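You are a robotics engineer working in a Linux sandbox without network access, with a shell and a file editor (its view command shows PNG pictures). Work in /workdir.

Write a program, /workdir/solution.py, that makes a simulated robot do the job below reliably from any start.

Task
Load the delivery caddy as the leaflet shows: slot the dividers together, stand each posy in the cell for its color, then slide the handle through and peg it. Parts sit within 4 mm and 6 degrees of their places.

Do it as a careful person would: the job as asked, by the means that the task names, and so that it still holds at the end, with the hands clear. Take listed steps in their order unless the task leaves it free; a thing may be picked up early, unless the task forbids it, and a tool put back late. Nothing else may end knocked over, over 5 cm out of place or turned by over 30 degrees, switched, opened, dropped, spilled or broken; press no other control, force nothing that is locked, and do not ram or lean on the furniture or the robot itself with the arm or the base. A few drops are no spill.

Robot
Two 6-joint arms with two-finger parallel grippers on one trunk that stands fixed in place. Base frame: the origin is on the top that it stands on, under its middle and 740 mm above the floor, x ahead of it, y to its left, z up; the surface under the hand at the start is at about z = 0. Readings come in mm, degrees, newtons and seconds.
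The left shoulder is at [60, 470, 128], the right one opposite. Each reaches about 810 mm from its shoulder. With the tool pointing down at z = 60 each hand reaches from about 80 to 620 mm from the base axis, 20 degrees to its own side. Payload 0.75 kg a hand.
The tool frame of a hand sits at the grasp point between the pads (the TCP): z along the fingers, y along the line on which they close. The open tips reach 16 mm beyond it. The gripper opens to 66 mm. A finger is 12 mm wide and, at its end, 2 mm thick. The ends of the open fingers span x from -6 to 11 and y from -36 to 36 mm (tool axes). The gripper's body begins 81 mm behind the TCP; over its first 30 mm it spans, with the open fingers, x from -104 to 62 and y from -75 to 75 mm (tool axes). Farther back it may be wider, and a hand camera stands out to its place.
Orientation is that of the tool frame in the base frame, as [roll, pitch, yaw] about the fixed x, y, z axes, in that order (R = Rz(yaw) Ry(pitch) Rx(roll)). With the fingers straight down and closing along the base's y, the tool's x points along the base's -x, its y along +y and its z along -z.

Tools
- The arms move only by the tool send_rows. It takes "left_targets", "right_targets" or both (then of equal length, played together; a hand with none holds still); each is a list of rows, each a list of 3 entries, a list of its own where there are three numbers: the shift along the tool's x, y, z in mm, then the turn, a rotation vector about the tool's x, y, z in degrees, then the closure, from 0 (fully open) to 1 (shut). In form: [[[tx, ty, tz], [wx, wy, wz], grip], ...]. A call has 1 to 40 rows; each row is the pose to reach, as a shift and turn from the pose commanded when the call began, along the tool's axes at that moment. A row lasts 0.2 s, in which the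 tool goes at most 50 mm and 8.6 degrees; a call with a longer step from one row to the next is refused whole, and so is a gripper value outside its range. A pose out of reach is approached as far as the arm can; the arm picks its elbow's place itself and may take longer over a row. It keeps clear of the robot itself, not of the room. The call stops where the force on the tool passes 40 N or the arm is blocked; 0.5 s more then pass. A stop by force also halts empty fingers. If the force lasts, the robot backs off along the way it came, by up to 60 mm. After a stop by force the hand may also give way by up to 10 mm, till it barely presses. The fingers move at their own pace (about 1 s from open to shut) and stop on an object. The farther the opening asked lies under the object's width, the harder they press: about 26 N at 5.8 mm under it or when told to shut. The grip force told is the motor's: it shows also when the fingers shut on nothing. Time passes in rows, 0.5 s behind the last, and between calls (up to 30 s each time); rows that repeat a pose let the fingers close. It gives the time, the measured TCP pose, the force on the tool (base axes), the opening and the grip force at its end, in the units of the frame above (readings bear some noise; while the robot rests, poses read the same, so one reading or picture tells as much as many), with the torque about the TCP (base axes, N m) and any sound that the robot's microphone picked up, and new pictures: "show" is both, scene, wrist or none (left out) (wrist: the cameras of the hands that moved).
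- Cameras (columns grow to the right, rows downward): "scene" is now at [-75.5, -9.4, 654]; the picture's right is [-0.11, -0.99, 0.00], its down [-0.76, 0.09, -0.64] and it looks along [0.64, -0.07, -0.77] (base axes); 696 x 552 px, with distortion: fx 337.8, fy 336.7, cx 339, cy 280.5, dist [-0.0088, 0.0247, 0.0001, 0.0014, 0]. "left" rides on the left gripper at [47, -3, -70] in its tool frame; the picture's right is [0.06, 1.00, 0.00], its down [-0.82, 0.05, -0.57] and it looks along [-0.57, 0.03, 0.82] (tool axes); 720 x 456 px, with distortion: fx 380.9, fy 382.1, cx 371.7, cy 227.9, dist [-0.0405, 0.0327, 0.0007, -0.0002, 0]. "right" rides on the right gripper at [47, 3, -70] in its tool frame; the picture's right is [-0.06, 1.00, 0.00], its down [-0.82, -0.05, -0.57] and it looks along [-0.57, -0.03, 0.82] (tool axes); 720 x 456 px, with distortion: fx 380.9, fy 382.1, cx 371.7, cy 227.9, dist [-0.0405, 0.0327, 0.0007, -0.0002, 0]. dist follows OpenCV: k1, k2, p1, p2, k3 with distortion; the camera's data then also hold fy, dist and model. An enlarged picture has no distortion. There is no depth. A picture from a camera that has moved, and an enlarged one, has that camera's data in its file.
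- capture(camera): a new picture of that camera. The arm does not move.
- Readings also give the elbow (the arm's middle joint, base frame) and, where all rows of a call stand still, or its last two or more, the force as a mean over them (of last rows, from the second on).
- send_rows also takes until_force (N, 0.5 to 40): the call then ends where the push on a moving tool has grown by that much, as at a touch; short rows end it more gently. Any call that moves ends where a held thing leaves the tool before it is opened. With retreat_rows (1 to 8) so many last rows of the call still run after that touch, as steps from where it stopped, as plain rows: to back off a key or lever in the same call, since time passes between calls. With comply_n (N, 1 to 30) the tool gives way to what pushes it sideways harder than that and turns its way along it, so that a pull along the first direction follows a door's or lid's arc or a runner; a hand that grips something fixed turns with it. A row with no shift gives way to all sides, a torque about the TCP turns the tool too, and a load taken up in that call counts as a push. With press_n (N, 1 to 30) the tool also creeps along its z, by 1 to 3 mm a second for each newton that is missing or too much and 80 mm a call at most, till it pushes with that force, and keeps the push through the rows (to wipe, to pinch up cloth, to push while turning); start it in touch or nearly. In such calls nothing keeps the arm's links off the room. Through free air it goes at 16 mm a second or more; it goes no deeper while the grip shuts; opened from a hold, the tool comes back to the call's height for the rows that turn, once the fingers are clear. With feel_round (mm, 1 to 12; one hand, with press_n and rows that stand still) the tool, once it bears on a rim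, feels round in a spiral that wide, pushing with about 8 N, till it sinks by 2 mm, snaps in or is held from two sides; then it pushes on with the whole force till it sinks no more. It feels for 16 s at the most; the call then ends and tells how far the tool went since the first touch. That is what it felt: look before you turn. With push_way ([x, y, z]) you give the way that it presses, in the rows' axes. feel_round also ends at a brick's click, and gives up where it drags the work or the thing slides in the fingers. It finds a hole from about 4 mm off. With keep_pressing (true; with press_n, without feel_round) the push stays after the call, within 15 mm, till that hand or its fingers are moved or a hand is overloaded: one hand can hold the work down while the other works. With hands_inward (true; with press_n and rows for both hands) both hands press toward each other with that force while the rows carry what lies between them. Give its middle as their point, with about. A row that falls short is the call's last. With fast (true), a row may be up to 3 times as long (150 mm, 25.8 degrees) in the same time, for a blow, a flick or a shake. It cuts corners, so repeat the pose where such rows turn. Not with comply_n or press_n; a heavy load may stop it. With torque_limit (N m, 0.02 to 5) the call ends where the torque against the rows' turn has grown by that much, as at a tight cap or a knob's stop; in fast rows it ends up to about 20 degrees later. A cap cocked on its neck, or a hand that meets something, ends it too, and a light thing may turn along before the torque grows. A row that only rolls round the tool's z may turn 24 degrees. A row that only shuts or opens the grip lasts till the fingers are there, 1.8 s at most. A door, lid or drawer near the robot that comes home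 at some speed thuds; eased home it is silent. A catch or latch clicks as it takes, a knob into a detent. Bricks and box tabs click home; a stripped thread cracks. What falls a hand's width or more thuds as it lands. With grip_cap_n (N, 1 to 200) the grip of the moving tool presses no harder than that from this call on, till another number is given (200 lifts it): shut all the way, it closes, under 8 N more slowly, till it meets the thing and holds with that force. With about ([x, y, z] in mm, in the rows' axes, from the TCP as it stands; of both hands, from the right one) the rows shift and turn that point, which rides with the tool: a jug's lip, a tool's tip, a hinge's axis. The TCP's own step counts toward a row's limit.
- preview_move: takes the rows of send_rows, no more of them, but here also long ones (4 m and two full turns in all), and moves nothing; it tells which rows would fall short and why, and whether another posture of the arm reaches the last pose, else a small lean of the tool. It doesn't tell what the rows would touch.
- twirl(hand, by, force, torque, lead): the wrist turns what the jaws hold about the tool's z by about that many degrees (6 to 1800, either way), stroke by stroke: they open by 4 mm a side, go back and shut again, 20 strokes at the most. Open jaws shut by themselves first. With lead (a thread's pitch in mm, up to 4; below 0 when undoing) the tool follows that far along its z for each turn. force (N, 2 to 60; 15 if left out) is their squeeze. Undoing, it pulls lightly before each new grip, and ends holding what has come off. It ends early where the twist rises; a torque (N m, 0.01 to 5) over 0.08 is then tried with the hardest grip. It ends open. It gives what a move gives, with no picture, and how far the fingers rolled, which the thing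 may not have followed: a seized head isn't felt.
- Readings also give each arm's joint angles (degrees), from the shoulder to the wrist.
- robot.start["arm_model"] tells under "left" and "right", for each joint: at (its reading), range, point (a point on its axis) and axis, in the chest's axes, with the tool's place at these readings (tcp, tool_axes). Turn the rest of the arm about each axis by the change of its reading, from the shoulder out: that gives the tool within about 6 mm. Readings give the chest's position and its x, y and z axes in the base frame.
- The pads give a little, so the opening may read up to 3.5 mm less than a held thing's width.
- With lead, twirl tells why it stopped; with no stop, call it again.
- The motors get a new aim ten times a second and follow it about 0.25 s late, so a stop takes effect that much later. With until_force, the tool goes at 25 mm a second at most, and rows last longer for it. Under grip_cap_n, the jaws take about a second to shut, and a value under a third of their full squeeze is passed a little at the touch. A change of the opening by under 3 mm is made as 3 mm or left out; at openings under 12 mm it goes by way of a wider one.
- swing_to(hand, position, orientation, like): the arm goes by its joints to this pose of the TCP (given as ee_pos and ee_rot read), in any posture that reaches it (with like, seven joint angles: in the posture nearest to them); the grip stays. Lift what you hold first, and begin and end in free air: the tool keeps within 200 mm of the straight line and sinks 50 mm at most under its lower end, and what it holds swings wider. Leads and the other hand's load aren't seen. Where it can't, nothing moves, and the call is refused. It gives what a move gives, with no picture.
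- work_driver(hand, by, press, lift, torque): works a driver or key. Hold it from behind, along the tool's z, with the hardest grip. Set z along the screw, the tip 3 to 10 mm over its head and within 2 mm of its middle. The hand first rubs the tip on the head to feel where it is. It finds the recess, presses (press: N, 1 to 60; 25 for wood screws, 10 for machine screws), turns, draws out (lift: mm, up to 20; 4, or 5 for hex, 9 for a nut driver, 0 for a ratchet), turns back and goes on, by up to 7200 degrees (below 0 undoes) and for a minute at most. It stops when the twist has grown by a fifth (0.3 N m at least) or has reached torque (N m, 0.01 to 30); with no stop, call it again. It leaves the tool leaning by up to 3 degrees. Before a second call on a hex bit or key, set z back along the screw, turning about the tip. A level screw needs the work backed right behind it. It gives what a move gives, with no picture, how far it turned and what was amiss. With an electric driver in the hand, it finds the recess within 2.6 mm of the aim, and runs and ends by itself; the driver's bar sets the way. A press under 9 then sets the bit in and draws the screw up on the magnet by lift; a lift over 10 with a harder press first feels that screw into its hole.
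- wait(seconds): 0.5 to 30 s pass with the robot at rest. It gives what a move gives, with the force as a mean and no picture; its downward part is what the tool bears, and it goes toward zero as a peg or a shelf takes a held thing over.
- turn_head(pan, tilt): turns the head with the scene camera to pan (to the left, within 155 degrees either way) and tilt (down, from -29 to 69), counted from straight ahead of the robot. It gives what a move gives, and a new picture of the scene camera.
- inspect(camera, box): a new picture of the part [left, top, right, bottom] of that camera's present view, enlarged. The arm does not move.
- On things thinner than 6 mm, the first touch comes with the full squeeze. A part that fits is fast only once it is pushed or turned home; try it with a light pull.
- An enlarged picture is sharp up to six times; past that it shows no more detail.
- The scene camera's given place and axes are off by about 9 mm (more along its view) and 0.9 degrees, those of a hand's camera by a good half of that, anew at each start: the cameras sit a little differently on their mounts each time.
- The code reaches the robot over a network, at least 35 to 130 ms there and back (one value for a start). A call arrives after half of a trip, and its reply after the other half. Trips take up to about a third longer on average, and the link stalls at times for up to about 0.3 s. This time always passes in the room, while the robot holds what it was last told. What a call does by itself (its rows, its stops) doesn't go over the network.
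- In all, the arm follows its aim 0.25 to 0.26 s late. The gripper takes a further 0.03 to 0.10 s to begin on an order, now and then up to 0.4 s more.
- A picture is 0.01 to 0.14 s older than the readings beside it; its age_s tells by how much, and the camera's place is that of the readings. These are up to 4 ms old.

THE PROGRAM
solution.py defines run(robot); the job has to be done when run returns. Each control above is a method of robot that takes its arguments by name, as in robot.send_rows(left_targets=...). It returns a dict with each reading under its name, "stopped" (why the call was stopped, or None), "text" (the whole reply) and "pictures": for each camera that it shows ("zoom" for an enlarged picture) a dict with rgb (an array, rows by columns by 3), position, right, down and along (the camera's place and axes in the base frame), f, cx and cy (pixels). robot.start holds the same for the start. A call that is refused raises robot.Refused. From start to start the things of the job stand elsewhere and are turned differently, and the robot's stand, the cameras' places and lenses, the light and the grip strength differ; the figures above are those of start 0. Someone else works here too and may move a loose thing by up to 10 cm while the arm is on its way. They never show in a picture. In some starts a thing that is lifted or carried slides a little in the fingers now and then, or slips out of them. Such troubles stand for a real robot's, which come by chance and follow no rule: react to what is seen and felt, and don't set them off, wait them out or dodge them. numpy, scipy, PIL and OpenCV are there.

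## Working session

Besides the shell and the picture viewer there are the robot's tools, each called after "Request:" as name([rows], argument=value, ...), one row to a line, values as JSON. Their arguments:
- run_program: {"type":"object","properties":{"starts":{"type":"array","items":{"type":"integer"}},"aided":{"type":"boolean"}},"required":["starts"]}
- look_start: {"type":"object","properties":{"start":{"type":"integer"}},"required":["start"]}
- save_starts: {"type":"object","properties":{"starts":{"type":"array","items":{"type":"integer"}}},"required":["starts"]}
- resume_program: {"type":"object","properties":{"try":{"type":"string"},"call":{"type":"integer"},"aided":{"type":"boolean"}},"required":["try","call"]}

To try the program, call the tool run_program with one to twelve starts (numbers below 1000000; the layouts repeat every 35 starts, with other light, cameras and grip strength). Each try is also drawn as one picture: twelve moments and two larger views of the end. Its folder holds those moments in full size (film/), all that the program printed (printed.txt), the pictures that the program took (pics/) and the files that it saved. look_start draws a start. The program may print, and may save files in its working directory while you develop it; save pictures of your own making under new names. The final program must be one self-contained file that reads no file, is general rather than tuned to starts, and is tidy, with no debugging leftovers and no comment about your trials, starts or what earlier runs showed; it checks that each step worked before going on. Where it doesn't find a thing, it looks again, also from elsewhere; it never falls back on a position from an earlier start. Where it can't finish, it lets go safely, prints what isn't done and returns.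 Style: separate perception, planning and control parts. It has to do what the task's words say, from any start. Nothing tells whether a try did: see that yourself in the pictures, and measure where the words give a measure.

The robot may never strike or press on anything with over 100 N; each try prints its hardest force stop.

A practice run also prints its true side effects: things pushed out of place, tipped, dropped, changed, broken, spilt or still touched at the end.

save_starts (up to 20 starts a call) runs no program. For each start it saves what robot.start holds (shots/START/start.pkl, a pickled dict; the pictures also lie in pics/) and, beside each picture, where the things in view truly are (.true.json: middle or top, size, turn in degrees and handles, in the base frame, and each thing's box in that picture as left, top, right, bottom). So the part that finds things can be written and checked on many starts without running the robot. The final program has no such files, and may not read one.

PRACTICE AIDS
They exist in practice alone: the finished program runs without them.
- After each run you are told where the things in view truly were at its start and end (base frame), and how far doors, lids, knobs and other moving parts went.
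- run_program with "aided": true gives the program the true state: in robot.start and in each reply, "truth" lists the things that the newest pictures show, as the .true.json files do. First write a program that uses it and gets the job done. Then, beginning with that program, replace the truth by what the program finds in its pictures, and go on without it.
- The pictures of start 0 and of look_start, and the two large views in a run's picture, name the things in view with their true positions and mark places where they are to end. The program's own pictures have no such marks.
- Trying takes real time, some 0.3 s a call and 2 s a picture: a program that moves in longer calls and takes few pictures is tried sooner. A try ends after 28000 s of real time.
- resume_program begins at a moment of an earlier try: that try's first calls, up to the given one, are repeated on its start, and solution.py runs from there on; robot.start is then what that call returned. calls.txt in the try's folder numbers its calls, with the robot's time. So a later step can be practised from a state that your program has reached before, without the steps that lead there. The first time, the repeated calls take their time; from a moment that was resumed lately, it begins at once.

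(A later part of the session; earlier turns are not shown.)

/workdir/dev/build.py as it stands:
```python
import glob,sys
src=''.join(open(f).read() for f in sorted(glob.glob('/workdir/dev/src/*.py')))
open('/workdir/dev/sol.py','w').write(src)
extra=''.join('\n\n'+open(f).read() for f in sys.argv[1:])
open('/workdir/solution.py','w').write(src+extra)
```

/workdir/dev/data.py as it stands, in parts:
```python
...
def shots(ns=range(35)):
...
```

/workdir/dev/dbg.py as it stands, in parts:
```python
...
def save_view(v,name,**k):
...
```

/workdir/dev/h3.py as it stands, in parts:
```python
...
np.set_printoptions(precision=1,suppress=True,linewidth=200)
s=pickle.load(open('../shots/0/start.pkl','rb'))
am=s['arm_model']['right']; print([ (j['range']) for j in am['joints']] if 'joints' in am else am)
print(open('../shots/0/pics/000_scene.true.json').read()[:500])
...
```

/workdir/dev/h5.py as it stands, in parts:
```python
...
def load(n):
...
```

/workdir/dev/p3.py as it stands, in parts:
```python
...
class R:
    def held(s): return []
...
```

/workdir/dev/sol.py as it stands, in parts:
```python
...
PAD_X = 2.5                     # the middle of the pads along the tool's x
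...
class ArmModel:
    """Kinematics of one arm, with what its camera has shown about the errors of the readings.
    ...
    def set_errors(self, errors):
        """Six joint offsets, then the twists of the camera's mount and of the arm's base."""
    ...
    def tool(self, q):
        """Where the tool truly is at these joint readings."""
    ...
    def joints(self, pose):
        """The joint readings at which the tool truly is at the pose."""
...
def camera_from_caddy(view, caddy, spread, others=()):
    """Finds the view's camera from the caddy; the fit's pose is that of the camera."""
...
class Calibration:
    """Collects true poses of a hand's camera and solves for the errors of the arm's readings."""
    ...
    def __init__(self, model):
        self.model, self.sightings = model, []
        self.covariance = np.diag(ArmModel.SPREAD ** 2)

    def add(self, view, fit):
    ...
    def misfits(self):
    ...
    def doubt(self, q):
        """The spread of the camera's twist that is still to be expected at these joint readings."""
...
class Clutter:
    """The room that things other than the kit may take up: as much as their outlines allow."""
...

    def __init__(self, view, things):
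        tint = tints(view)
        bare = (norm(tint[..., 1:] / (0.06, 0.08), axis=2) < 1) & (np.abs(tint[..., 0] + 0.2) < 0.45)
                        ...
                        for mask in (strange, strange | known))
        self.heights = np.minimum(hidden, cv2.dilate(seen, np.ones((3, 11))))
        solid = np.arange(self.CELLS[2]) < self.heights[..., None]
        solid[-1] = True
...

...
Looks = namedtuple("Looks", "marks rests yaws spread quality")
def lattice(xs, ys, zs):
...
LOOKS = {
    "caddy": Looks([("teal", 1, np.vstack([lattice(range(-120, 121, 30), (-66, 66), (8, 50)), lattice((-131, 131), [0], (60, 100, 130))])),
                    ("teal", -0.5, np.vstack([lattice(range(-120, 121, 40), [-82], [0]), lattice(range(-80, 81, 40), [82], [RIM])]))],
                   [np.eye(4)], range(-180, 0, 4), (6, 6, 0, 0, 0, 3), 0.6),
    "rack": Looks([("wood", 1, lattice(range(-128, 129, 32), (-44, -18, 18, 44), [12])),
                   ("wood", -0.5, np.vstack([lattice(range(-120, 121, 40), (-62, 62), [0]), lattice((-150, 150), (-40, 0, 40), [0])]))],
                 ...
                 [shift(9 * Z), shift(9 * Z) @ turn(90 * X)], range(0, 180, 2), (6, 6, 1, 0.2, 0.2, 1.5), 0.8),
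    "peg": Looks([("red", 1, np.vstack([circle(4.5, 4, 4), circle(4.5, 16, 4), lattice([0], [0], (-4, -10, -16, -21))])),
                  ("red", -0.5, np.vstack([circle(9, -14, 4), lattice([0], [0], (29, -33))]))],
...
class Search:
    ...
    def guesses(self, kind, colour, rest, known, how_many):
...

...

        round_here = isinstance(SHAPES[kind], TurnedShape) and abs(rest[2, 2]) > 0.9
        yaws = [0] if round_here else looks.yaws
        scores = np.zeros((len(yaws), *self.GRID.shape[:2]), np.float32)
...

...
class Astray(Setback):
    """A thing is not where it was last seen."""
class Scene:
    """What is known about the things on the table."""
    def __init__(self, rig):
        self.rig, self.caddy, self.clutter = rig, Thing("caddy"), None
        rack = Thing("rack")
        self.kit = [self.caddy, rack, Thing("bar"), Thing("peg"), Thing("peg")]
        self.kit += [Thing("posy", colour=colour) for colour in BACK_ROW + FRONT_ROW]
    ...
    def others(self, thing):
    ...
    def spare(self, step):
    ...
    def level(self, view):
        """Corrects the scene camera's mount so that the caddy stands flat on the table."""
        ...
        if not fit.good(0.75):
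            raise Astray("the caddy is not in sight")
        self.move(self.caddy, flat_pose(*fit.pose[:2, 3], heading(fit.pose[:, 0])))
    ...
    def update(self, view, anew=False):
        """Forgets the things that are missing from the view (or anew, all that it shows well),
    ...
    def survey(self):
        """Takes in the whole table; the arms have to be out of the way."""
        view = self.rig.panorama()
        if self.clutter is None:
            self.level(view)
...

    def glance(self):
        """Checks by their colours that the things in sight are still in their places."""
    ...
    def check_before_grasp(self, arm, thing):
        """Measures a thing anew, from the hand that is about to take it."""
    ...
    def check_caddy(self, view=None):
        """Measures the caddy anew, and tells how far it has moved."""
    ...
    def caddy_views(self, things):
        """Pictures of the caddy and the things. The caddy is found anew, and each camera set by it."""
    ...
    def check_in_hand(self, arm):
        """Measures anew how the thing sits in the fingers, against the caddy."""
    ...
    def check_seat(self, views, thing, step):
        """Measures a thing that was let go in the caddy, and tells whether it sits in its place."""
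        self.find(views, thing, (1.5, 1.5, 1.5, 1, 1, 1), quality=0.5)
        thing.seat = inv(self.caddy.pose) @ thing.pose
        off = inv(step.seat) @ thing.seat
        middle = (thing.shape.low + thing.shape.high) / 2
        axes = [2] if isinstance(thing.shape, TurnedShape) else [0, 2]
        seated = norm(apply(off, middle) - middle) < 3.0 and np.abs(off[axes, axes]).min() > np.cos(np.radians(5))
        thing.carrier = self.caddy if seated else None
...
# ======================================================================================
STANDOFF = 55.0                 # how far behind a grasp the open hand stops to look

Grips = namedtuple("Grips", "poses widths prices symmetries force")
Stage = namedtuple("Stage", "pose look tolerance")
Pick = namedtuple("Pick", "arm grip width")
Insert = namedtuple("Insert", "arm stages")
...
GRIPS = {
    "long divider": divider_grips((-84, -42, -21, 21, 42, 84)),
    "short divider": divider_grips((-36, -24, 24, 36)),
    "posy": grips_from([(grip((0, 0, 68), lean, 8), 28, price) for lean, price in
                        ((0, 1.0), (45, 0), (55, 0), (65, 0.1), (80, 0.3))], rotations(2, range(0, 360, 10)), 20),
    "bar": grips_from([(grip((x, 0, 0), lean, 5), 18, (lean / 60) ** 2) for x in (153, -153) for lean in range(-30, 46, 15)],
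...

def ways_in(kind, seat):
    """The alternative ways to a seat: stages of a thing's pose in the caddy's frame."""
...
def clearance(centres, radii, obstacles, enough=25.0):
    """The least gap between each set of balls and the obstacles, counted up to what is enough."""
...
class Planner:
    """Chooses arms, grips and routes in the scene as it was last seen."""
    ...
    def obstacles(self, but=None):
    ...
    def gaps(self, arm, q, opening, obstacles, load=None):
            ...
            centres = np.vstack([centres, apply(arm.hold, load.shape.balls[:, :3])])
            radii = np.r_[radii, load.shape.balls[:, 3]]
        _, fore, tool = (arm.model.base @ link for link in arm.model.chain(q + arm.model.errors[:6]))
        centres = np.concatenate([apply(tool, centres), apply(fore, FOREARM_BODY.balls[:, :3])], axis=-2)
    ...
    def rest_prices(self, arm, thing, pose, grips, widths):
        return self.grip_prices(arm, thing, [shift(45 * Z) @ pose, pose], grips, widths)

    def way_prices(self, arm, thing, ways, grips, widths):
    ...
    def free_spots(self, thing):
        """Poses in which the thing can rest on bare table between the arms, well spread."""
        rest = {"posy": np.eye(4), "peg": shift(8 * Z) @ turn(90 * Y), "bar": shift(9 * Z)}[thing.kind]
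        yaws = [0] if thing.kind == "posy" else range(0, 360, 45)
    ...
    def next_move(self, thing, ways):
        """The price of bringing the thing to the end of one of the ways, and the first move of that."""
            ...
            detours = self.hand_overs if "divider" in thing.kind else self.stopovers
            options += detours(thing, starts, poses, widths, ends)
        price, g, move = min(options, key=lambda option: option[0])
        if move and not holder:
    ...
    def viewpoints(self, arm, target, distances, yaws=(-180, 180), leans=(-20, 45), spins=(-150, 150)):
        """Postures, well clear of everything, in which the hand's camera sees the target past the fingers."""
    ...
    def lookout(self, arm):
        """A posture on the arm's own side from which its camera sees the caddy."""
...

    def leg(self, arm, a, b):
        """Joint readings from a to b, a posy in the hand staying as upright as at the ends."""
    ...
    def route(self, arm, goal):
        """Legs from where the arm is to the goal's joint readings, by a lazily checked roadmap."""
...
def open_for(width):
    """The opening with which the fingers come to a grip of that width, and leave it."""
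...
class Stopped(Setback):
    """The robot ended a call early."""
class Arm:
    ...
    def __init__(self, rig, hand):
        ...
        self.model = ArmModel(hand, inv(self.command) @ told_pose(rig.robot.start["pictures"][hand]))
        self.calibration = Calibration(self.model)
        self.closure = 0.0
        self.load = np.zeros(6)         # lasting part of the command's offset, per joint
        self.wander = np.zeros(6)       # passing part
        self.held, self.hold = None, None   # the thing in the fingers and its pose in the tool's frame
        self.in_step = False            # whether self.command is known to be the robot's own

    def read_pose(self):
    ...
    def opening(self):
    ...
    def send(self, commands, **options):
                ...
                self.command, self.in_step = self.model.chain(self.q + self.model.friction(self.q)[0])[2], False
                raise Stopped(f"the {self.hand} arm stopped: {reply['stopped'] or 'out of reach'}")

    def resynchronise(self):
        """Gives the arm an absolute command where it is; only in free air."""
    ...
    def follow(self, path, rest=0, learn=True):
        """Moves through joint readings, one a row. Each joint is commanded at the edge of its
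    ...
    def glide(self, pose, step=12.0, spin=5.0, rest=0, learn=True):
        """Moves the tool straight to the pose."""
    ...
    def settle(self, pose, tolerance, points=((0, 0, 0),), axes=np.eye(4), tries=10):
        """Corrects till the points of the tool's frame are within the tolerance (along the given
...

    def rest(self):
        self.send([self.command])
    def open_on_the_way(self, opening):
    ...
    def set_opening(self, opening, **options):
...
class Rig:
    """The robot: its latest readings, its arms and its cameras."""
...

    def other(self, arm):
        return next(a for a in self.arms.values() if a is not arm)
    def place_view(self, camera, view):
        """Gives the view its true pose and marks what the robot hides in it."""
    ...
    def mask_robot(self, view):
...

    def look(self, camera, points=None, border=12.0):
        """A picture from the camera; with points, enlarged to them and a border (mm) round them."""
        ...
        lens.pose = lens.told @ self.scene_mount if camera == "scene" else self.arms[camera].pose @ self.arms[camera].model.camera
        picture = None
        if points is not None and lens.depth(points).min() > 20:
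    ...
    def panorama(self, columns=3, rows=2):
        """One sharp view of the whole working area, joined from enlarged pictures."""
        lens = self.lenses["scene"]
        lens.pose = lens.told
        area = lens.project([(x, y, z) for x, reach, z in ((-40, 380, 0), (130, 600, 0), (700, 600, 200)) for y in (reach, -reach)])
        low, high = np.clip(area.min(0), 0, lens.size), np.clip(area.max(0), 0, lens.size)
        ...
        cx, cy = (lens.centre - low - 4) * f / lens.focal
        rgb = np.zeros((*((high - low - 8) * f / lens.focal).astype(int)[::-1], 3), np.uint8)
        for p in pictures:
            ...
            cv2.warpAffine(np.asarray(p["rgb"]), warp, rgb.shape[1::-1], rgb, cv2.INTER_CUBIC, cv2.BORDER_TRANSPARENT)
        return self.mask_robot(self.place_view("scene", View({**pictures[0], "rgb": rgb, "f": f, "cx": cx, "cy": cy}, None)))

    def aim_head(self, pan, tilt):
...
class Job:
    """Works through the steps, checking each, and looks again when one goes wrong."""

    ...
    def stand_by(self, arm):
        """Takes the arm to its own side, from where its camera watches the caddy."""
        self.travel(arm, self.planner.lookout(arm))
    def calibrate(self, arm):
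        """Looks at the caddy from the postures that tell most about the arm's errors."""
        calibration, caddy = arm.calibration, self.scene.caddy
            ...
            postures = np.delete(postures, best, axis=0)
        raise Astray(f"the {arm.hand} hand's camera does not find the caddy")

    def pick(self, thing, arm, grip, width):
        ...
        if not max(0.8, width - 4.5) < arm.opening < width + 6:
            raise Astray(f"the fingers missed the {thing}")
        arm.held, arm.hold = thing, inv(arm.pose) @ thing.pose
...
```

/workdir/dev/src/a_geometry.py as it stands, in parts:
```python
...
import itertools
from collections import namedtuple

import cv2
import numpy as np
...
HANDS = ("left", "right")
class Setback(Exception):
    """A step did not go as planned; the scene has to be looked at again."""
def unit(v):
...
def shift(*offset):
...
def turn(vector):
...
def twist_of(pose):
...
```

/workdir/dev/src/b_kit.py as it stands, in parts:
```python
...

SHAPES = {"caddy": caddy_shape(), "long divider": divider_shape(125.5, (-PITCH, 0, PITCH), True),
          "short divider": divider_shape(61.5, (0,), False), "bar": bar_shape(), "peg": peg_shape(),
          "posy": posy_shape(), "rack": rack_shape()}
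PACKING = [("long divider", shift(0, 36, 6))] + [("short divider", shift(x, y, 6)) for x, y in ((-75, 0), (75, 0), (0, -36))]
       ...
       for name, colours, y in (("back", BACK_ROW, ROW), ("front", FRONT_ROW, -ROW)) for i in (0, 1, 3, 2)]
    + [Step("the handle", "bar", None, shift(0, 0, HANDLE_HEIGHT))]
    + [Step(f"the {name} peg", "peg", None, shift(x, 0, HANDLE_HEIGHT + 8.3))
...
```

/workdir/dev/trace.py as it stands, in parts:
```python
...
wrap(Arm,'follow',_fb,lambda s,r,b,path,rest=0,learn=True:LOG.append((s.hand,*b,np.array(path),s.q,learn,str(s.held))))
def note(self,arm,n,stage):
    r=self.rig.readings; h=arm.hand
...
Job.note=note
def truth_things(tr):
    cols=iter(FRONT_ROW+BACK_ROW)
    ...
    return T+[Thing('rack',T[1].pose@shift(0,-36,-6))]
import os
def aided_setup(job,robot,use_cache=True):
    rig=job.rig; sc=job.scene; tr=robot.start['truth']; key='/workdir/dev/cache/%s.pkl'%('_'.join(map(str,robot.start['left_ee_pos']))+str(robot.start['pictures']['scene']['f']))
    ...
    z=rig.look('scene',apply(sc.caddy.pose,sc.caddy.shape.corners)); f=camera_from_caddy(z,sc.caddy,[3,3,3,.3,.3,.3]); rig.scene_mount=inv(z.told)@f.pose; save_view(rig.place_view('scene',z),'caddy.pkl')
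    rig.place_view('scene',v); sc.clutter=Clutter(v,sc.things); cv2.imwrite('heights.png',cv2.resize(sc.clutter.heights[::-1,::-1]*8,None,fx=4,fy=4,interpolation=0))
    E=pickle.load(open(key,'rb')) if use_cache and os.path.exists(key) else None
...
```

View /workdir/dev/m.png

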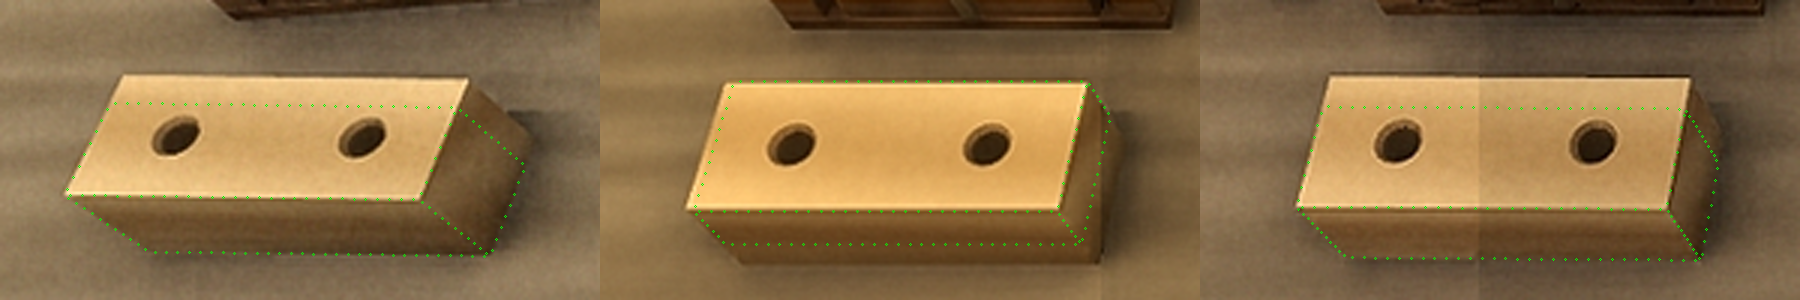

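```bash
cd /workdir/dev && cat > ed.py <<'EOF'
def sub(f,a,b,c=1):
    f='/workdir/dev/'+(f if '.' in f else 'src/'+f+'.py'); s=open(f).read(); assert a in s,(f,a); open(f,'w').write(s.replace(a,b,c))
def cut(f,a,b,new):
    """replace from the start of a up to the start of b (None: the end)"""
    f='/workdir/dev/'+(f if '.' in f else 'src/'+f+'.py'); s=open(f).read(); i=s.index(a); j=len(s) if b is None else s.index(b,i+1); open(f,'w').write(s[:i]+new+s[j:])
EOF
python3 - <<'EOF'
from ed import *
sub('b_kit','''SHAPES = {''','''def peg_block_shape():
    body = cuboid(-45, 45, -17, 17, 0, 34)
    holes = [edge for x in (24, -24) for edge in ring_edges(circle(5, 34, 12) + x * X)]
    return Shape(prism_edges(body) + holes, [body], [block(-45, 45, -17, 17, 0, 34)])


SHAPES = {''')
sub('b_kit','"rack": rack_shape()}','"rack": rack_shape(), "peg block": peg_block_shape()}')
sub('f_find','''    "peg": Looks(''','''    "peg block": Looks([("card", 1, lattice(range(-38, 39, 19), (-11, 11), (8, 30))),
                        ("card", -0.6, np.vstack([lattice((-30, 0, 30), (-30, 30), (0, 34)), lattice((-58, 58), [0], (0, 34))]))],
                       [np.eye(4)], range(0, 180, 10), (4, 4, 1, 0.2, 0.2, 5), 0.72),
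    "peg": Looks(''')
sub('f_scene','[self.caddy, rack, Thing("bar")','[self.caddy, rack, Thing("peg block"), Thing("bar")')
# control
cut('h_control','''        rgb = np.zeros((*((high''','''        return self.mask_robot(self.place_view("scene", View({**''','''        size = ((high - low - 8) * f / lens.focal).astype(int)
        rgb = np.zeros((*size[::-1], 3), np.uint8)
        for p in pictures:
            k = f / p["f"]
            warp = np.array([[k, 0, cx - 0.5 - k * (p["cx"] - 0.5)], [0, k, cy - 0.5 - k * (p["cy"] - 0.5)]])
            part = cv2.warpAffine(np.asarray(p["rgb"]), warp, size, flags=cv2.INTER_CUBIC, borderMode=cv2.BORDER_REPLICATE)
            inside = cv2.warpAffine(np.ones(np.shape(p["rgb"])[:2], np.uint8), warp, size, flags=cv2.INTER_NEAREST) > 0
            shared = inside & rgb.any(2)
            gain = (rgb[shared].sum(0) + 1.0) / (part[shared].sum(0) + 1.0)
            rgb[inside] = np.clip(part[inside] * gain + 0.5, 0, 255)
''')
sub('h_control','''    def other(self, arm):''','''    def held(self):
        return [arm.held for arm in self.arms.values() if arm.held]

    def other(self, arm):''')
sub('h_control','''        self.held, self.hold = None, None   # the thing in the fingers and its pose in the tool's frame
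''','''        self.held, self.hold = None, None   # the thing in the fingers and its pose in the tool's frame
        self.taken_from = None          # the pose in which that thing rested
''')
sub('h_control','''                raise Stopped(f"the {self.hand} arm stopped: {reply['stopped'] or 'out of reach'}")
''','''            if self.held and self.opening < 1.2:
                thing, self.held = self.held, None
                thing.pose = None
                raise Stopped(f"the {thing} slipped out of the {self.hand} hand")
            if reply["stopped"] or "out of reach" in reply["text"]:
                raise Stopped(f"the {self.hand} arm stopped: {reply['stopped'] or 'out of reach'}")
''')
sub('h_control','''    def rest(self):''','''    def wiggle(self, pose, way, radius):
        """Circles round the pose, across the way, so that what the hand pushes can find its opening."""
        across = np.linalg.svd([way])[2][1:]
        angles, radii = np.arange(17) * np.pi / 4, radius * np.interp(np.arange(17), (0, 5, 14, 16), (0.4, 1, 1, 0))
        offsets = radii[:, None] * np.c_[np.cos(angles), np.sin(angles)] @ across
        self.follow(self.model.joints(np.array([shift(offset) @ pose for offset in offsets])), learn=False)

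    def rest(self):''')
# planning
cut('g_plan','Stage = namedtuple','Pick = ','Stage = namedtuple("Stage", "pose look tolerance")\n')
cut('g_plan','def ways_in','# =====','''def ways_in(step, handle=None):
    """The alternative ways to a step's seat: stages of the thing's pose in the caddy's frame. At
    some the cameras look; at those with a tolerance it hangs free and is brought that close."""
    def stage(*offset, look=False, tolerance=None, spin=(0, 0, 0)):
        return Stage(step.seat @ shift(offset) @ turn(spin), look, tolerance)

    if step.kind == "long divider":     # lowered askew past the posts, then swung in above the ribs
        return [[stage(0, 0, 72, spin=Z * skew), stage(0, 0, 52, spin=Z * skew * 0.7, tolerance=1.2),
                 stage(0, 0, 51, look=True, tolerance=1.4), stage(0, 0, 35), stage(0, 0, 22, look=True), stage(0, 0, -0.5)]
                for skew in (20, -20)]
    if step.kind == "short divider":    # one corner dips in and feels for its wall, then the other follows
        return [[stage(3 * s, 0, 66, spin=Y * -5 * s), stage(3 * s, 0, 57, spin=Y * -5 * s, tolerance=1.2),
                 stage(3 * s, 0, 46, spin=Y * -5 * s), stage(-2.6 * s, 0, 45, spin=Y * -5 * s),
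                 stage(-2.6 * s, 0, 35, spin=Y * -1 * s), stage(0, 0, 30, look=True), stage(0, 0, 14), stage(0, 0, -0.5)]
                for s in (1, -1)]
    if step.kind == "posy":
        return [[stage(0, 0, 72), stage(0, 0, 52, tolerance=1.5), stage(0, 0, 36),
                 stage(0, 0, 7, look=True, tolerance=1.2), stage(0, 0, -0.5)]]
    if step.kind == "bar":
        return [[stage(s * 326, 0, 0), stage(s * 309, 0, 0, tolerance=1.6), stage(s * 292, 0, 0),
                 stage(s * 280, 0, 0, look=True), stage(s * 200, 0, 0), stage(s * 130, 0, 0), stage(s * 60, 0, 0, look=True),
                 stage(s * 47, 0, 0, tolerance=1.8), stage(s * 30, 0, 0), stage(s * 18, 0, 0, look=True),
                 stage(0, 0, 0, tolerance=1.5)] for s in (1, -1)]
    side = np.sign(step.seat[0, 3])
    x, y, z = handle[:3, 3] + PEG_HOLE * side * np.sign(handle[0, 0]) * handle[:3, 0] + 9 * Z - step.seat[:3, 3]
    return [[stage(x + side * 6, y, z + 46), stage(x, y, z + 31, tolerance=1.1), stage(x, y, z + 15, look=True),
             stage(0, y, z)]]


''')
sub('g_plan','''            radii = np.r_[radii, load.shape.balls[:, 3]]
''','''            radii = np.r_[radii, load.shape.balls[:, 3] + self.SLIP * norm(centres[len(radii):], axis=1)]
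''')
sub('g_plan','''    ROOM = ''','''    SLIP = 0.12                 # how far a carried thing may swing in the fingers, in radians
    ROOM = ''')
sub('g_plan','''            options += detours(thing, starts, poses, widths, ends)
''','''            if any(np.isfinite(end).any() for end in ends.values()):
                options += detours(thing, starts, poses, widths, ends)
''')
cut('g_plan','''        rest = {"posy": np.eye(4)''','''        yaws = [0] if''','''        rest = LOOKS[thing.kind].rests[0]
''')
sub('g_plan','''    def leg(self''','''    def searching_postures(self):
        """Arms and postures that show the table from near by, first where the scene camera can't see it."""
        places = lattice(range(60, 661, 20), range(-480, 621, 20), [8])
        places = places[self.scene.clutter.distance(places + 120 * Z) > 0]
        places = places[clearance(places[:, None], 0.0, self.obstacles()) > 5]
        interest = np.where(self.rig.lens("scene").shows(places, self.obstacles()), 1.0, 8.0)
        nearby = norm(places[:, None] - places, axis=2) < 150
        for _ in range(10):
            middle = np.argmax(nearby @ interest)
            options = []
            for arm in self.rig.arms.values():
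                for q in self.viewpoints(arm, places[middle], (320, 430))[:12]:
                    lens = self.rig.lens(arm.hand, q)
                    options.append((lens.shows(places, self.obstacles()) & (norm(places - lens.eye, axis=1) < 480), arm, q))
            interest[nearby[middle]] *= 0.6
            if options:
                shown, arm, q = max(options, key=lambda option: interest @ option[0])
                interest[shown] *= 0.05
                yield arm, q

    def leg(self''')
cut('h_control','''    def look(self''','''        picture = None''','''    def lens(self, camera, q=None):
        """A view that tells where the camera sees things now, or would with its arm at these joints."""
        lens, arm = self.lenses[camera], self.arms.get(camera)
        lens.pose = arm.model.tool(arm.q if q is None else q) @ arm.model.camera if arm else lens.told @ self.scene_mount
        return lens

    def look(self, camera, points=None, border=12.0):
        """A picture from the camera; with points, enlarged to them and a border (mm) round them."""
        lens = self.lens(camera)
''')
sub('h_control','''        lens = self.lenses["scene"]
        lens.pose = lens.told
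''','''        lens = self.lens("scene")
''')
sub('e_calib','''        self.model, self.sightings = model, []
''','''        self.model, self.sightings = model, []
        self.model.set_errors(np.zeros(len(ArmModel.SPREAD)))
''')
EOF
cat > src/i_job.py <<'EOF'


# ======================================================================================
# The job
# ======================================================================================
class Jammed(Setback):
    """A thing does not go on into its seat."""


class Job:
    """Works through the steps, checking each, and looks again when one goes wrong."""

    SETBACKS = 7                # borne in one step before giving up
    SIGHTINGS = 7               # of the caddy, to calibrate an arm

    def __init__(self, robot):
        self.rig = Rig(robot)
        self.arms = list(self.rig.arms.values())
        self.scene = Scene(self.rig)
        self.planner = Planner(self.rig, self.scene)
        self.placed = {}        # the thing of each step that is done, by the step's name

    # Getting about and looking round

    def travel(self, arm, goal):
        if norm(arm.q - goal) < 2 and norm(arm.pose[:3, 3] - arm.model.tool(goal)[:3, 3]) < 6:
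            return
        if not arm.in_step:
            arm.resynchronise()
        arm.travel(self.planner.route(arm, goal))

    def stand_by(self, arm):
        """Takes the arm to its own side, from where its camera watches the caddy."""
        self.travel(arm, self.planner.lookout(arm))

    def park(self):
        for arm in sorted(self.arms, key=lambda a: -a.model.side * a.pose[1, 3]):
            self.travel(arm, arm.model.joints(arm.model.parked))

    def first_look(self):
        self.park()
        for pan, tilt in ((0, 56), (0, 48), (20, 56), (-20, 56)):
            self.rig.aim_head(pan, tilt)
            with suppress(Astray):
                return self.scene.survey()
        raise Astray("the caddy is not in sight")

    def look_for(self, wanted):
        """Looks at the whole table, then from near by with the hands' cameras, till the test is met."""
        self.park()
        self.scene.survey()
        if wanted():
            return
        for arm, q in self.planner.searching_postures():
            other = self.rig.other(arm)
            self.travel(other, other.model.joints(other.model.parked))
            self.travel(arm, q)
            self.scene.update(self.rig.look(arm.hand))
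            if wanted():
                return
        raise Astray("a part is nowhere to be seen")

    def calibrate(self, arm):
        """Looks at the caddy from the postures that tell most about the arm's errors."""
        calibration, caddy = Calibration(arm.model), self.scene.caddy
        postures = self.planner.viewpoints(arm, caddy.position + 50 * Z, (240, 400))
        for _ in range(min(2 * self.SIGHTINGS, len(postures))):
            doubts = calibration.doubt(postures)
            best = np.argmax(np.log1p((doubts / calibration.MODEL_NOISE) ** 2).sum(1) - norm(postures - arm.q, axis=1) / 400)
            self.travel(arm, postures[best])
            arm.rest()
            view = self.rig.look(arm.hand)
            spread = np.clip(1.5 * doubts[best], (2, 2, 2, 0.6, 0.6, 0.6), (9, 9, 9, 3, 3, 3))
            fit = camera_from_caddy(view, caddy, spread, self.scene.others(caddy))
            if fit.good(0.7, 250):
                calibration.add(view, fit)
            if len(calibration.sightings) == self.SIGHTINGS:
                break
            postures = np.delete(postures, best, axis=0)
        self.stand_by(arm)
        if len(calibration.sightings) < self.SIGHTINGS or np.median(norm(calibration.misfits(), axis=1)) > 4:
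            raise Astray(f"the {arm.hand} hand's camera does not find the caddy")
        if self.scene.check_caddy() > 1.5:
            raise Astray("the caddy has been moved")

    # Handling a thing

    def grasp(self, thing, arm, grip, width):
        arm.open_on_the_way(open_for(width))
        self.travel(arm, arm.model.joints(thing.pose @ grip @ shift(-STANDOFF * Z)))
        self.scene.check_before_grasp(arm, thing)
        self.scene.glance()
        arm.glide(thing.pose @ grip @ shift(-0.6 * STANDOFF * Z))
        try:
            arm.settle(thing.pose @ grip, 1.2, tries=5)
            arm.set_opening(0, grip_cap_n=GRIPS[thing.kind].force)
            if not max(1.2, width - 4.5) < arm.opening < width + 6:
                raise Astray(f"the fingers missed the {thing}")
        except Setback:
            self.release(arm)
            raise
        hold = inv(arm.pose) @ thing.pose
        arm.held, arm.hold = thing, shift(-apply(hold @ grip, (PAD_X, 0, 9))[1] * Y) @ hold

    def pick(self, thing, arm, grip, width):
        self.grasp(thing, arm, grip, width)
        arm.taken_from, thing.carrier = thing.pose, None
        arm.glide(shift(LIFT * Z) @ arm.pose)

    def release(self, arm):
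        arm.held = None
        arm.set_opening(max(open_for(arm.opening + 1) * (arm.closure == 1), arm.opening))
        arm.glide(arm.pose @ shift(-STANDOFF * Z))

    def lay(self, arm, pose):
        self.travel(arm, arm.model.joints(shift(35 * Z) @ pose @ inv(arm.hold)))
        self.scene.check_in_hand(arm)
        arm.glide(shift(8 * Z) @ pose @ inv(arm.hold))
        arm.glide(shift(-0.5 * Z) @ pose @ inv(arm.hold), step=4, learn=False)
        self.release(arm)

    def hand_over(self, arm, pose, pick):
        self.travel(arm, arm.model.joints(pose @ inv(arm.hold)))
        self.scene.check_in_hand(arm)
        self.grasp(arm.held, *pick)
        pick.arm.taken_from = arm.taken_from
        self.release(arm)

    def aim(self, arm, stage):
        return self.scene.caddy.pose @ stage.pose @ inv(arm.hold)

    def advance(self, arm, stage, way):
        """Takes the held thing to a stage of its way in, and makes sure that it has got there."""
        def lag():
            return (self.aim(arm, stage) - arm.pose)[:3, 3] @ way

        caddy_before = self.scene.caddy.position
        arm.glide(self.aim(arm, stage), step=8, learn=bool(stage.tolerance))
        for radius in (2.0, 3.5):
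            if lag() > 4.5:
                arm.wiggle(self.aim(arm, stage), way, radius)
        if stage.look and lag() <= 4.5:
            self.scene.check_in_hand(arm)
            if norm(self.scene.caddy.position - caddy_before) > 9 or lag() > 8:
                raise Jammed(f"the {arm.held} pushes against the caddy")
            if not stage.tolerance:
                arm.glide(self.aim(arm, stage), learn=False)
        elif lag() > 4.5:
            raise Jammed(f"the {arm.held} does not go in")
        if stage.tolerance:
            arm.settle(self.aim(arm, stage), stage.tolerance, apply(arm.hold, arm.held.shape.corners), tries=7)

    def insert(self, step, arm, stages):
        thing, planned = arm.held, self.aim(arm, stages[0])
        self.travel(arm, arm.model.joints(planned))
        self.scene.check_in_hand(arm)
        if norm(twist_of(inv(planned) @ self.aim(arm, stages[0]))) > 8:
            return      # it has slid in the fingers, so the way in is planned anew
        arm.glide(self.aim(arm, stages[0]))
        way = self.scene.caddy.pose[:3, :3] @ unit((stages[-1].pose - stages[0].pose)[:3, 3])
        passed = []
        try:
            for stage in stages[1:]:
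                passed.append(arm.pose)
                self.advance(arm, stage, way)
        except Setback:
            for pose in passed[::-1] if arm.held else []:
                arm.glide(pose, learn=False)
            raise
        self.release(arm)
        thing.carrier, thing.seat, self.placed[step.name] = self.scene.caddy, stages[-1].pose, thing
        self.review([step])

    # The steps

    def review(self, steps):
        """Measures the things of these steps; a step whose thing is out of place is undone."""
        steps = [step for step in steps if step.name in self.placed]
        views = self.scene.caddy_views([self.placed[step.name] for step in steps])
        for step in steps:
            if not self.scene.check_seat(views, self.placed[step.name], step):
                del self.placed[step.name]
                raise Setback(f"{step.name} is not in its place")

    def place(self, step):
        ways = ways_in(step, self.placed["the handle"].seat if step.kind == "peg" else None)
        for _ in range(12):
            if self.scene.caddy.pose is None or not self.scene.spare(step):
                self.look_for(lambda: self.scene.caddy.pose is not None and self.scene.spare(step))
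            plans = [(*self.planner.next_move(thing, ways), thing) for thing in self.rig.held() or self.scene.spare(step)]
            _, move, thing = min(plans, key=lambda plan: plan[0])
            if move is None:
                self.put_back()
                break
            self.stand_by(self.rig.other(move.arm))
            if isinstance(move, Pick):
                self.pick(thing, *move)
            elif isinstance(move, Lay):
                self.lay(*move)
            elif isinstance(move, HandOver):
                self.hand_over(*move)
            else:
                self.insert(step, *move)
            if step.name in self.placed:
                return
        raise Setback(f"no way was found to bring {step.name} to its place")

    def put_back(self):
        for arm in self.arms:
            if arm.held:
                self.lay(arm, arm.taken_from)

    def recover(self, thoroughly):
        """Frees a hand that has lost its thing, and brings the picture of the scene up to date."""
        for arm in self.arms:
            if arm.closure == 1 and not arm.held:
                self.release(arm)
        for view in [self.rig.panorama()] + [self.rig.look(hand) for hand in HANDS]:
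            self.scene.update(view)
        if thoroughly or self.scene.caddy.pose is None:
            self.look_for(lambda: self.scene.caddy.pose is not None)

    def persist(self, action, *arguments):
        """Tries the action till it works, looking round after each setback."""
        for attempt in range(self.SETBACKS):
            try:
                if attempt:
                    self.recover(thoroughly=attempt % 2 == 0)
                return action(*arguments)
            except Setback as setback:
                print(f"Setback: {setback}.")
        raise Setback("too many setbacks")

    def undone(self):
        return [step for step in STEPS if step.name not in self.placed]

    def next_step(self):
        """Does the first step that is not done, and after the last of a kind checks all of that kind."""
        for step in self.undone()[:1]:
            self.place(step)
            if step.kind in ("posy", "peg") and all(other.kind != step.kind for other in self.undone()):
                for arm in self.arms:
                    self.stand_by(arm)
                self.review([other for other in STEPS if other.kind == step.kind])

    def work(self):
        self.first_look()
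        for arm in self.arms:
            self.persist(self.calibrate, arm)
        for _ in range(2 * len(STEPS)):
            self.persist(self.next_step)


def run(robot):
    job = Job(robot)
    try:
        job.work()
    except Setback as setback:
        print(f"Giving up: {setback}.")
        with suppress(Setback):
            job.put_back()
    with suppress(Setback):
        job.park()
    print("Not done: " + ", ".join(step.name for step in job.undone()) if job.undone() else "The caddy is loaded.")
EOF
python3 - <<'EOF'
from ed import *
sub('a_geometry','from collections import namedtuple\n','from collections import namedtuple\nfrom contextlib import suppress\n')
sub('g_plan','STANDOFF = 55.0 ','LIFT = 50.0                     # how far a thing is raised straight up from where it rests\nSTANDOFF = 55.0 ')
sub('g_plan','shift(45 * Z) @ pose','shift(LIFT * Z) @ pose')
sub('h_control','        self.calibration = Calibration(self.model)\n','')
sub('f_scene','self.rig, self.caddy, self.clutter = rig, Thing("caddy"), None','self.rig, self.caddy, self.clutter, self.levelled = rig, Thing("caddy"), Clutter(), False')
cut('f_scene','        if self.clutter is None:','    def glance','''        if not self.levelled:
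            self.level(view)
        self.update(view, anew=self.levelled)
        self.clutter.carve(view, self.things)
        self.levelled = True

''')
sub('f_detect','''    def __init__(self, view, things):
''','''    def __init__(self):
        self.field = np.full(self.CELLS, self.TALLEST)

    def carve(self, view, things):
''')
sub('f_detect','self.heights = np','heights = np'); sub('f_detect','self.heights[','heights[')
cut('f_scene','''        self.find(views, thing, (1.5, 1.5, 1.5, 1, 1, 1)''','''        thing.seat = inv''','''        try:
            self.find(views, thing, (1.5, 1.5, 1.5, 1, 1, 1), quality=0.5)
        except Astray:
            thing.carrier = thing.pose = None
            return False
''')
# dev tracing
cut('trace.py','def note(self','def truth_things','''def note(self,r,b,arm,stage,way):
    r=self.rig.readings; h=arm.hand
    print('   stage',twist_of(inv(self.scene.caddy.pose@stage.pose)@arm.held.pose).round(1),'F',r[h+'_wrist_force'],'o',r[h+'_opening'])
wrap(Job,'advance',after=note)
wrap(Arm,'wiggle',lambda s,p,w,r:print('   WIGGLE',s.held,r,'lag',round((p-s.pose)[:3,3]@w,1),'call',TR['calls']))
wrap(Job,'place',lambda s,st:print('==',st.name,'t',s.rig.readings['time_s'],'real',round(time.time()-TR['t0']),'call',TR['calls']))
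wrap(Job,'recover',lambda s,thoroughly:print('   RECOVER',thoroughly,'call',TR['calls']))
wrap(Scene,'check_seat',after=lambda s,r,b,v,t,st:print('   seat',st.name,r,(inv(st.seat)@t.seat)[:3,3].round(1)))
wrap(Calibration,'add',after=lambda s,r,b,*a:len(s.sightings)==7 and print('calib',s.model.errors.round(1),norm(s.misfits(),axis=1).round(1)))
def _upd(s,r,b,view,anew=False):
    TR['u']=TR.get('u',0)+1; save_view(view,'pano.pkl' if TR['u']==1 else f"view{TR['u']}.pkl",truth=TR['t'])
    print('   update',TR['u'],'lost',[str(t) for t in s.kit if t.pose is None],'moved',[(str(t),t.position.round(0).tolist()) for t,p in zip(s.kit,b) if TR['u']>1 and t.pose is not None and (p is None or norm(p[:3,3]-t.position)>6)])
wrap(Scene,'update',lambda s,*a,**k:[t.pose for t in s.kit],_upd)
def _state(s,*a):
    d=dict(kit=[(t.pose,t.seat,t.carrier and s.scene.kit.index(t.carrier)) for t in s.scene.kit],placed={k:s.scene.kit.index(t) for k,t in s.placed.items()},mount=s.rig.scene_mount,
      arms=[dict(errors=a.model.errors,cam=a.model.nominal_camera,held=a.held and s.scene.kit.index(a.held),**{k:getattr(a,k) for k in 'command closure load wander hold taken_from in_step'.split()}) for a in s.arms])
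    STATES[TR['calls']]=d; pickle.dump((STATES,s.scene.clutter.field.astype(np.float16)),open('states.pkl','wb'))
STATES={}
_init=Job.__init__
def init(s,robot): _init(s,robot); TR['job']=s
Job.__init__=init
wrap(Planner,'next_move',lambda *a:TR.get('live') and _state(TR['job']))
wrap(Job,'recover',lambda s,thoroughly:_state(s))
def restore(job,folder,call):
    S,field=pickle.load(open(f'/workdir/runs/{folder}/states.pkl','rb')); d=S[call]; sc=job.scene
    for t,(p,s,c) in zip(sc.kit,d['kit']): t.pose,t.seat,t.carrier=p,s,None if c is None else sc.kit[c]
    job.placed={k:sc.kit[i] for k,i in d['placed'].items()}; job.rig.scene_mount=d['mount']; sc.clutter.field=field.astype(float); sc.levelled=True
    for a,e in zip(job.arms,d['arms']):
        e=dict(e); a.model.nominal_camera=e.pop('cam'); a.model.set_errors(e.pop('errors')); h=e.pop('held'); a.held=None if h is None else sc.kit[h]; a.__dict__.update(e)
_run=run
def run(robot):
    out=sys.stdout; sys.stdout=open('out.txt','w',buffering=1); TR['t0']=time.time(); TR['live']=1
    try: _run(robot)
    except Exception: traceback.print_exc(file=sys.stdout)
    pickle.dump(LOG,open('log.pkl','wb')); print('done',TR['calls'],TR['pics'],round(time.time()-TR['t0']))
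    sys.stdout=out; L=open('out.txt').read().split('\\n'); print(sum('Setback:' in l for l in L),'setbacks;',L[-3][:100],L[-2])
''')
cut('trace.py','import os\ndef aided_setup',None,'')
EOF
cat > t1.py <<'EOF'
from data import *
for n in (map(int,sys.argv[1:]) if len(sys.argv)>1 else range(35)):
    s=pickle.load(open(f'../shots/{n}/start.pkl','rb'))
    class R: start=s
    job=Job(R); rig=job.rig; sc=job.scene; (_,v,T),=shots([n]); v.pose=camera_from_caddy(v,T[0],[6,6,12,1,1,1]).pose
    sc.kit=T; sc.caddy=T[0]; sc.clutter.carve(v,sc.things); out=[]; t0=time.time()
    for a in job.arms:
        q=job.planner.lookout(a); out.append(f'{len(job.planner.viewpoints(a,sc.caddy.position+50*Z,(240,400)))}'+('P' if np.allclose(q,a.model.joints(a.model.parked)) else ''))
    for st in STEPS:
        ways=ways_in(st,STEPS[12].seat); P=[(*job.planner.next_move(t,ways),t) for t in sc.spare(st)]
        p,m,t=min(P,key=lambda p:p[0]); seq=f'{p:.0f}'
        for _ in range(9):
            if m is None: seq+='!!'; break
            a=m.arm
            if isinstance(m,Pick): a.held,a.hold=t,inv(m.grip); rig.readings[a.hand+'_opening']=m.width; seq+=a.hand[0].upper()
            elif isinstance(m,Lay): a.held=None; t.pose=m.pose
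            elif isinstance(m,HandOver): a.held=None; m=m.pick; seq+='h'; continue
            else: break
            m=job.planner.next_move(t,ways)[1]
        else: seq+='!!'
        for a in job.arms: a.held=None
        t.carrier,t.seat=sc.caddy,st.seat; sc.move(sc.caddy,sc.caddy.pose); out.append(seq)
    print(n,*out,f'{time.time()-t0:.0f}s',flush=True)
EOF
python3 build.py dbg.py; (python3 p3.py '011*' > /tmp/p3.txt &) ; python3 t1.py; cat /tmp/p3.txt
```

```text
0 151 81 0L 1L 0L 1L 0R 0R 1R 1L 0R 0R 2R 2R 0R 2L 8LR 10s
1 116 71 0L 1L 0L 1L 0R 0R 1L 1L 0R 1R 3R 1R 0R 1L 4LR 8s
2 189 33 0L 1L 0L 1L 0L 2L 0L 1L 2R 1R 1L 4RL 3L 1L 6LR 13s
3 161 60 0L 1L 0L 1L 1R 0R 3R 1R 3R 3L 2R 0R 2L 3L inf!! 5s
4 106 84 0L 1L 0L 1L 0R 0R 1R 1R 1R 0R 1R 1R 2L 1L inf!! 4s
5 196 34 0L 1L 0L 1L 0L 0L 0L 1L 1R 0L 1L 4L 0R 7L 8LR 7s
6 110 56 0L 1L 0L 1L 1R 0R 0L 1R 0R 1R 1R 1R 3RL 1L 4LR 12s
7 118 110 0L 1L 0L 1L 0R 0L 0L 1R 1R 0R 1R 1R 1L 1L 4LR 8s
8 88 129 0L 2L 0L 1L 0R 2R 1R 1R 7R 0R 1R 1R 0L 1L 6LR 7s
9 134 95 0L 1L 0L 1L 0R 0R 0L 1R 2R 1R 1L 1R 1R 2L 7LR 8s
10 126 90 0L 1L 0L 1L 0R 0R 0L 1R 3R 0R 1R 2R 2R 1L 5LR 6s
11 198 34 0L 1L 0L 1L 0L 0L 0L 1L 2R 0R 1L 2R 0R 1L inf!! 4s
12 120 122 0L 1L 0L 1L 0R 0L 2R 1R 2R 0R 2R 6RL 1L 1L inf!! 5s
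13 111 96 0L 1L 0L 1L 0R 0R 3R 1R 0R 0L 1L 1L 0R 1L 4LR 8s
14 177 38 0L 1L 0L 1L 0L 1R 0L 1R 7L 0R 1L 0R 1L 1L 8LR 9s
15 155 67 0L 1L 0L 1L 0L 0R 2L 1L 0R 0R 2R 2R 0R 3L 6LR 8s
16 91 71 0L 1L 0L 1L 0R 1R 2L 1R 4R 0R 2R 1R 0R 3L 6LR 9s
17 110 113 0L 1L 0L 1L 0R 0R 1R 1R 1R 1R 1R 1R 1L 1L inf!! 3s
18 150 73 0L 1L 0L 1L 0R 0R 1L 1R 0R 0R 2R 5R 1L 1L inf!! 3s
19 159 58 0L 1L 0L 1L 0L 0R 2L 1R 0R 0R 1L 1R 0L 1L 5LR 9s
20 134 53 0L 1L 0L 1L 0L 0R 0L 1L 0R 1R 2R 1R 0L 1L 4LR 10s
21 129 107 0L 1L 0L 1L 0R 0R 2R 1L 0R 0R 1L 3R 2L 1L 4LR 7s
22 136 100 0L 1L 0L 1L 0R 0R 2R 1R 3L 0R 1L 2R 1R 3L inf!! 3s
23 168 61 0L 1L 0L 1L 0L 0R 0L 1R 1R 0R 2L 1R 0R 3L 1R 5s
24 102 112 0L 1L 0L 1L 0R 0R 0L 1R 0R 0R 2R 1R 0L 1L 8LR 8s
25 146 78 0L 1L 0L 1L 0R 0R 1R 1R 1R 0R 1R 1R 2L 1L 6R 3s
26 129 86 0L 1L 0L 1L 0R 0R 1R 3R 0R 6L 1R 2R 0L 1L 4LR 6s
27 129 85 0L 1L 0L 1L 0R 0R 1R 1R 0R 1R 1R 4R 2L 1L 7LR 8s
28 91 120 0L 2L 0L 1L 0R 0R 1R 1R 1R 4L 1R 2R 0R 1L 3R 5s
29 133 60 0L 1L 0L 2L 0L 0R 4RL 1R 0R 0R 2R 2R 0R 1L 1R 6s
30 135 60 0L 1L 0L 1L 0R 0R 1L 1R 1R 0R 1R 3R 0R 2L 5LR 6s
31 138 76 0L 1L 0L 1L 0R 0R 2R 1R 0R 0R 1L 1R 0R 1L 6LR 6s
32 69 145 1L 5LhR 0L 1L 0R 1R 1R 1R 1R 0R 2R 0R 0L 1L 6LR 7s
33 171 35 0L 1L 0L 1L 0L 0L 3L 1L 1R 0L 1L 0R 1L 4L 8LR 7s
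34 150 70 0L 1L 0L 1L 0R 0R 2R 1R 2R 0L 1L 1R 0R 2L 6LR 6sTraceback (most recent call last):
  File "/workdir/dev/p3.py", line 9, in <module>
    d=min(norm(t.position-th.position) for t in T if str(t)==str(th))
ValueError: min() iterable argument is empty
```

```bash
cd /workdir/dev && sed -i "s/        d=min(norm(t.position-th.position) for t in T if str(t)==str(th))/        d=min([norm(t.position-th.position) for t in T if str(t)==str(th)] or [0])/" p3.py && (python3 p3.py '011*' > /tmp/p3.txt &) ; cat > t2.py <<'EOF'
from data import *
for n in map(int,sys.argv[1:]):
    s=pickle.load(open(f'../shots/{n}/start.pkl','rb'))
    class R: start=s
    job=Job(R); rig=job.rig; sc=job.scene; (_,v,T),=shots([n]); v.pose=camera_from_caddy(v,T[0],[6,6,12,1,1,1]).pose
    sc.kit=T; sc.caddy=T[0]; sc.clutter.carve(v,sc.things); pl=job.planner; G=GRIPS['peg']
    for st in STEPS[:13]: t=sc.spare(st)[0]; t.carrier,t.seat=sc.caddy,st.seat; sc.move(sc.caddy,sc.caddy.pose)
    print(n,sc.caddy.position)
    for t in sc.spare(STEPS[-1]): print('  pick',t.position,[round(pl.rest_prices(a,t,t.pose,G.poses,G.widths).min(),1) for a in job.arms])
    for st in STEPS[13:]: print('  ',st.name,*[pl.way_prices(a,t,ways_in(st,STEPS[12].seat),G.poses,G.widths).min((0,1)).round(1) for a in job.arms])
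EOF
python3 t2.py 3 4 12 0; cat /tmp/p3.txt
```

```text
3 [345.  80.   0.]
  pick [336.78 244.26   8.  ] [np.float64(inf), np.float64(inf)]
  pick [419.98 259.69   8.  ] [np.float64(2.2), np.float64(inf)]
   the left peg [1.4 1.4 1.1 1.1 0.8 0.8 0.7 0.6] [inf inf inf inf inf inf inf inf]
   the right peg [inf inf inf inf inf inf inf inf] [1.4 1.4 1.1 1.1 0.8 0.8 0.9 0.7]
4 [359.  14.   0.]
  pick [184.63 383.98   8.  ] [np.float64(inf), np.float64(inf)]
  pick [169.   94.9   8. ] [np.float64(0.0), np.float64(0.1)]
   the left peg [1.4 1.4 1.1 1.1 0.8 0.8 0.7 0.6] [inf inf inf inf inf inf inf inf]
   the right peg [inf inf inf inf inf inf inf inf] [1.4 1.4 1.1 1.1 0.8 0.8 0.8 0.6]
12 [303.   1.   0.]
  pick [122.32  85.49   8.  ] [np.float64(0.0), np.float64(0.3)]
  pick [123.64 338.67   8.  ] [np.float64(inf), np.float64(inf)]
   the left peg [1.4 1.4 1.1 1.1 0.8 0.8 0.6 0.6] [inf inf inf inf inf inf inf inf]
   the right peg [inf inf inf inf inf inf inf inf] [1.4 1.4 1.2 1.2 2.  2.1 3.7 3.4]
0 [317.  45.   0.]
  pick [263.26 384.99   8.  ] [np.float64(1.3), np.float64(inf)]
  pick [458.5 156.4   8. ] [np.float64(3.8), np.float64(inf)]
   the left peg [1.4 1.4 1.1 1.1 0.8 0.8 0.8 0.6] [inf inf inf inf inf inf inf inf]
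   the right peg [inf inf inf inf inf inf inf inf] [1.4 1.4 1.1 1.1 0.8 0.8 1.  0.7]
```

```bash
cd /workdir/dev && cat /tmp/p3.txt; cat > t3.py <<'EOF'
from data import *
s=pickle.load(open(f'../shots/0/start.pkl','rb'))
m=s['arm_model']['left']; print([j['range'] for j in (m['joints'] if 'joints' in m else m)])
ims=[]
for n in (3,4,11,12,17,18,22,5):
    (_,v,T),=shots([n]); im=np.full((480,480,3),255,np.uint8)
    px=lambda P:np.int32(np.c_[600-P[:,1],560-P[:,0]]*.8)
    for t in T: cv2.polylines(im,[cv2.convexHull(px(t.corners))],True,(0,0,255) if t.kind=='peg' else (0,0,0))
    for r in (118,80): cv2.polylines(im,[px(circle(r,0)+(60,470,0))],True,(255,0,0))
    cv2.putText(im,str(n),(5,20),0,.7,(0,0,0)); ims.append(im)
    print(n,[(t.position[:2].round(0).tolist(),round(norm(t.position[:2]-(60,470)))) for t in T if t.kind=='peg'])
cv2.imwrite('m.png',np.vstack([np.hstack(ims[:4]),np.hstack(ims[4:])]))
EOF
python3 t3.py
```

```text
Traceback (most recent call last):
  File "/workdir/dev/t3.py", line 3, in <module>
    m=s['arm_model']['left']; print([j['range'] for j in (m['joints'] if 'joints' in m else m)])
                                     ~^^^^^^^^^
TypeError: string indices must be integers, not 'str'
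```

View /workdir/dev/m.png

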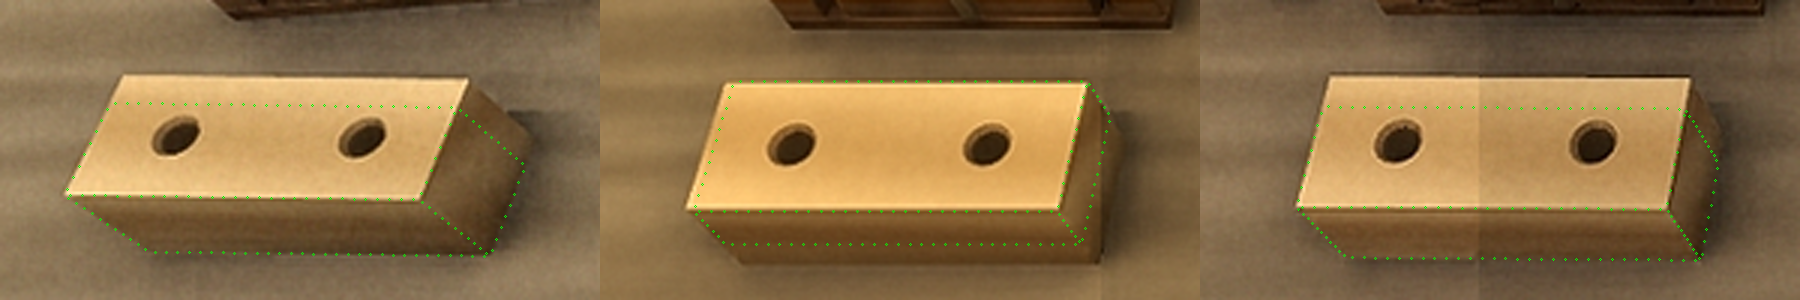

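```bash
cd /workdir/dev && sed -i "s/^m=s\['arm_model'\].*/print(s['arm_model']['left']['range'])/" t3.py && python3 t3.py; sleep 45; cat /tmp/p3.txt
```

```text
[[-175.0, 175.0], [-104.0, 70.0], [0.0, 0.0], [2.0, 178.0], [-175.0, 175.0], [-105.0, 126.0], [-175.0, 175.0]]
3 [([337.0, 244.0], 357), ([420.0, 260.0], 417)]
4 [([185.0, 384.0], 151), ([169.0, 95.0], 391)]
11 [([215.0, 519.0], 163), ([115.0, 153.0], 322)]
12 [([122.0, 85.0], 390), ([124.0, 339.0], 146)]
17 [([101.0, 313.0], 162), ([227.0, 329.0], 219)]
18 [([292.0, 270.0], 307), ([404.0, 441.0], 345)]
22 [([255.0, 214.0], 322), ([459.0, 202.0], 481)]
5 [([178.0, 399.0], 138), ([154.0, 352.0], 151)]
```

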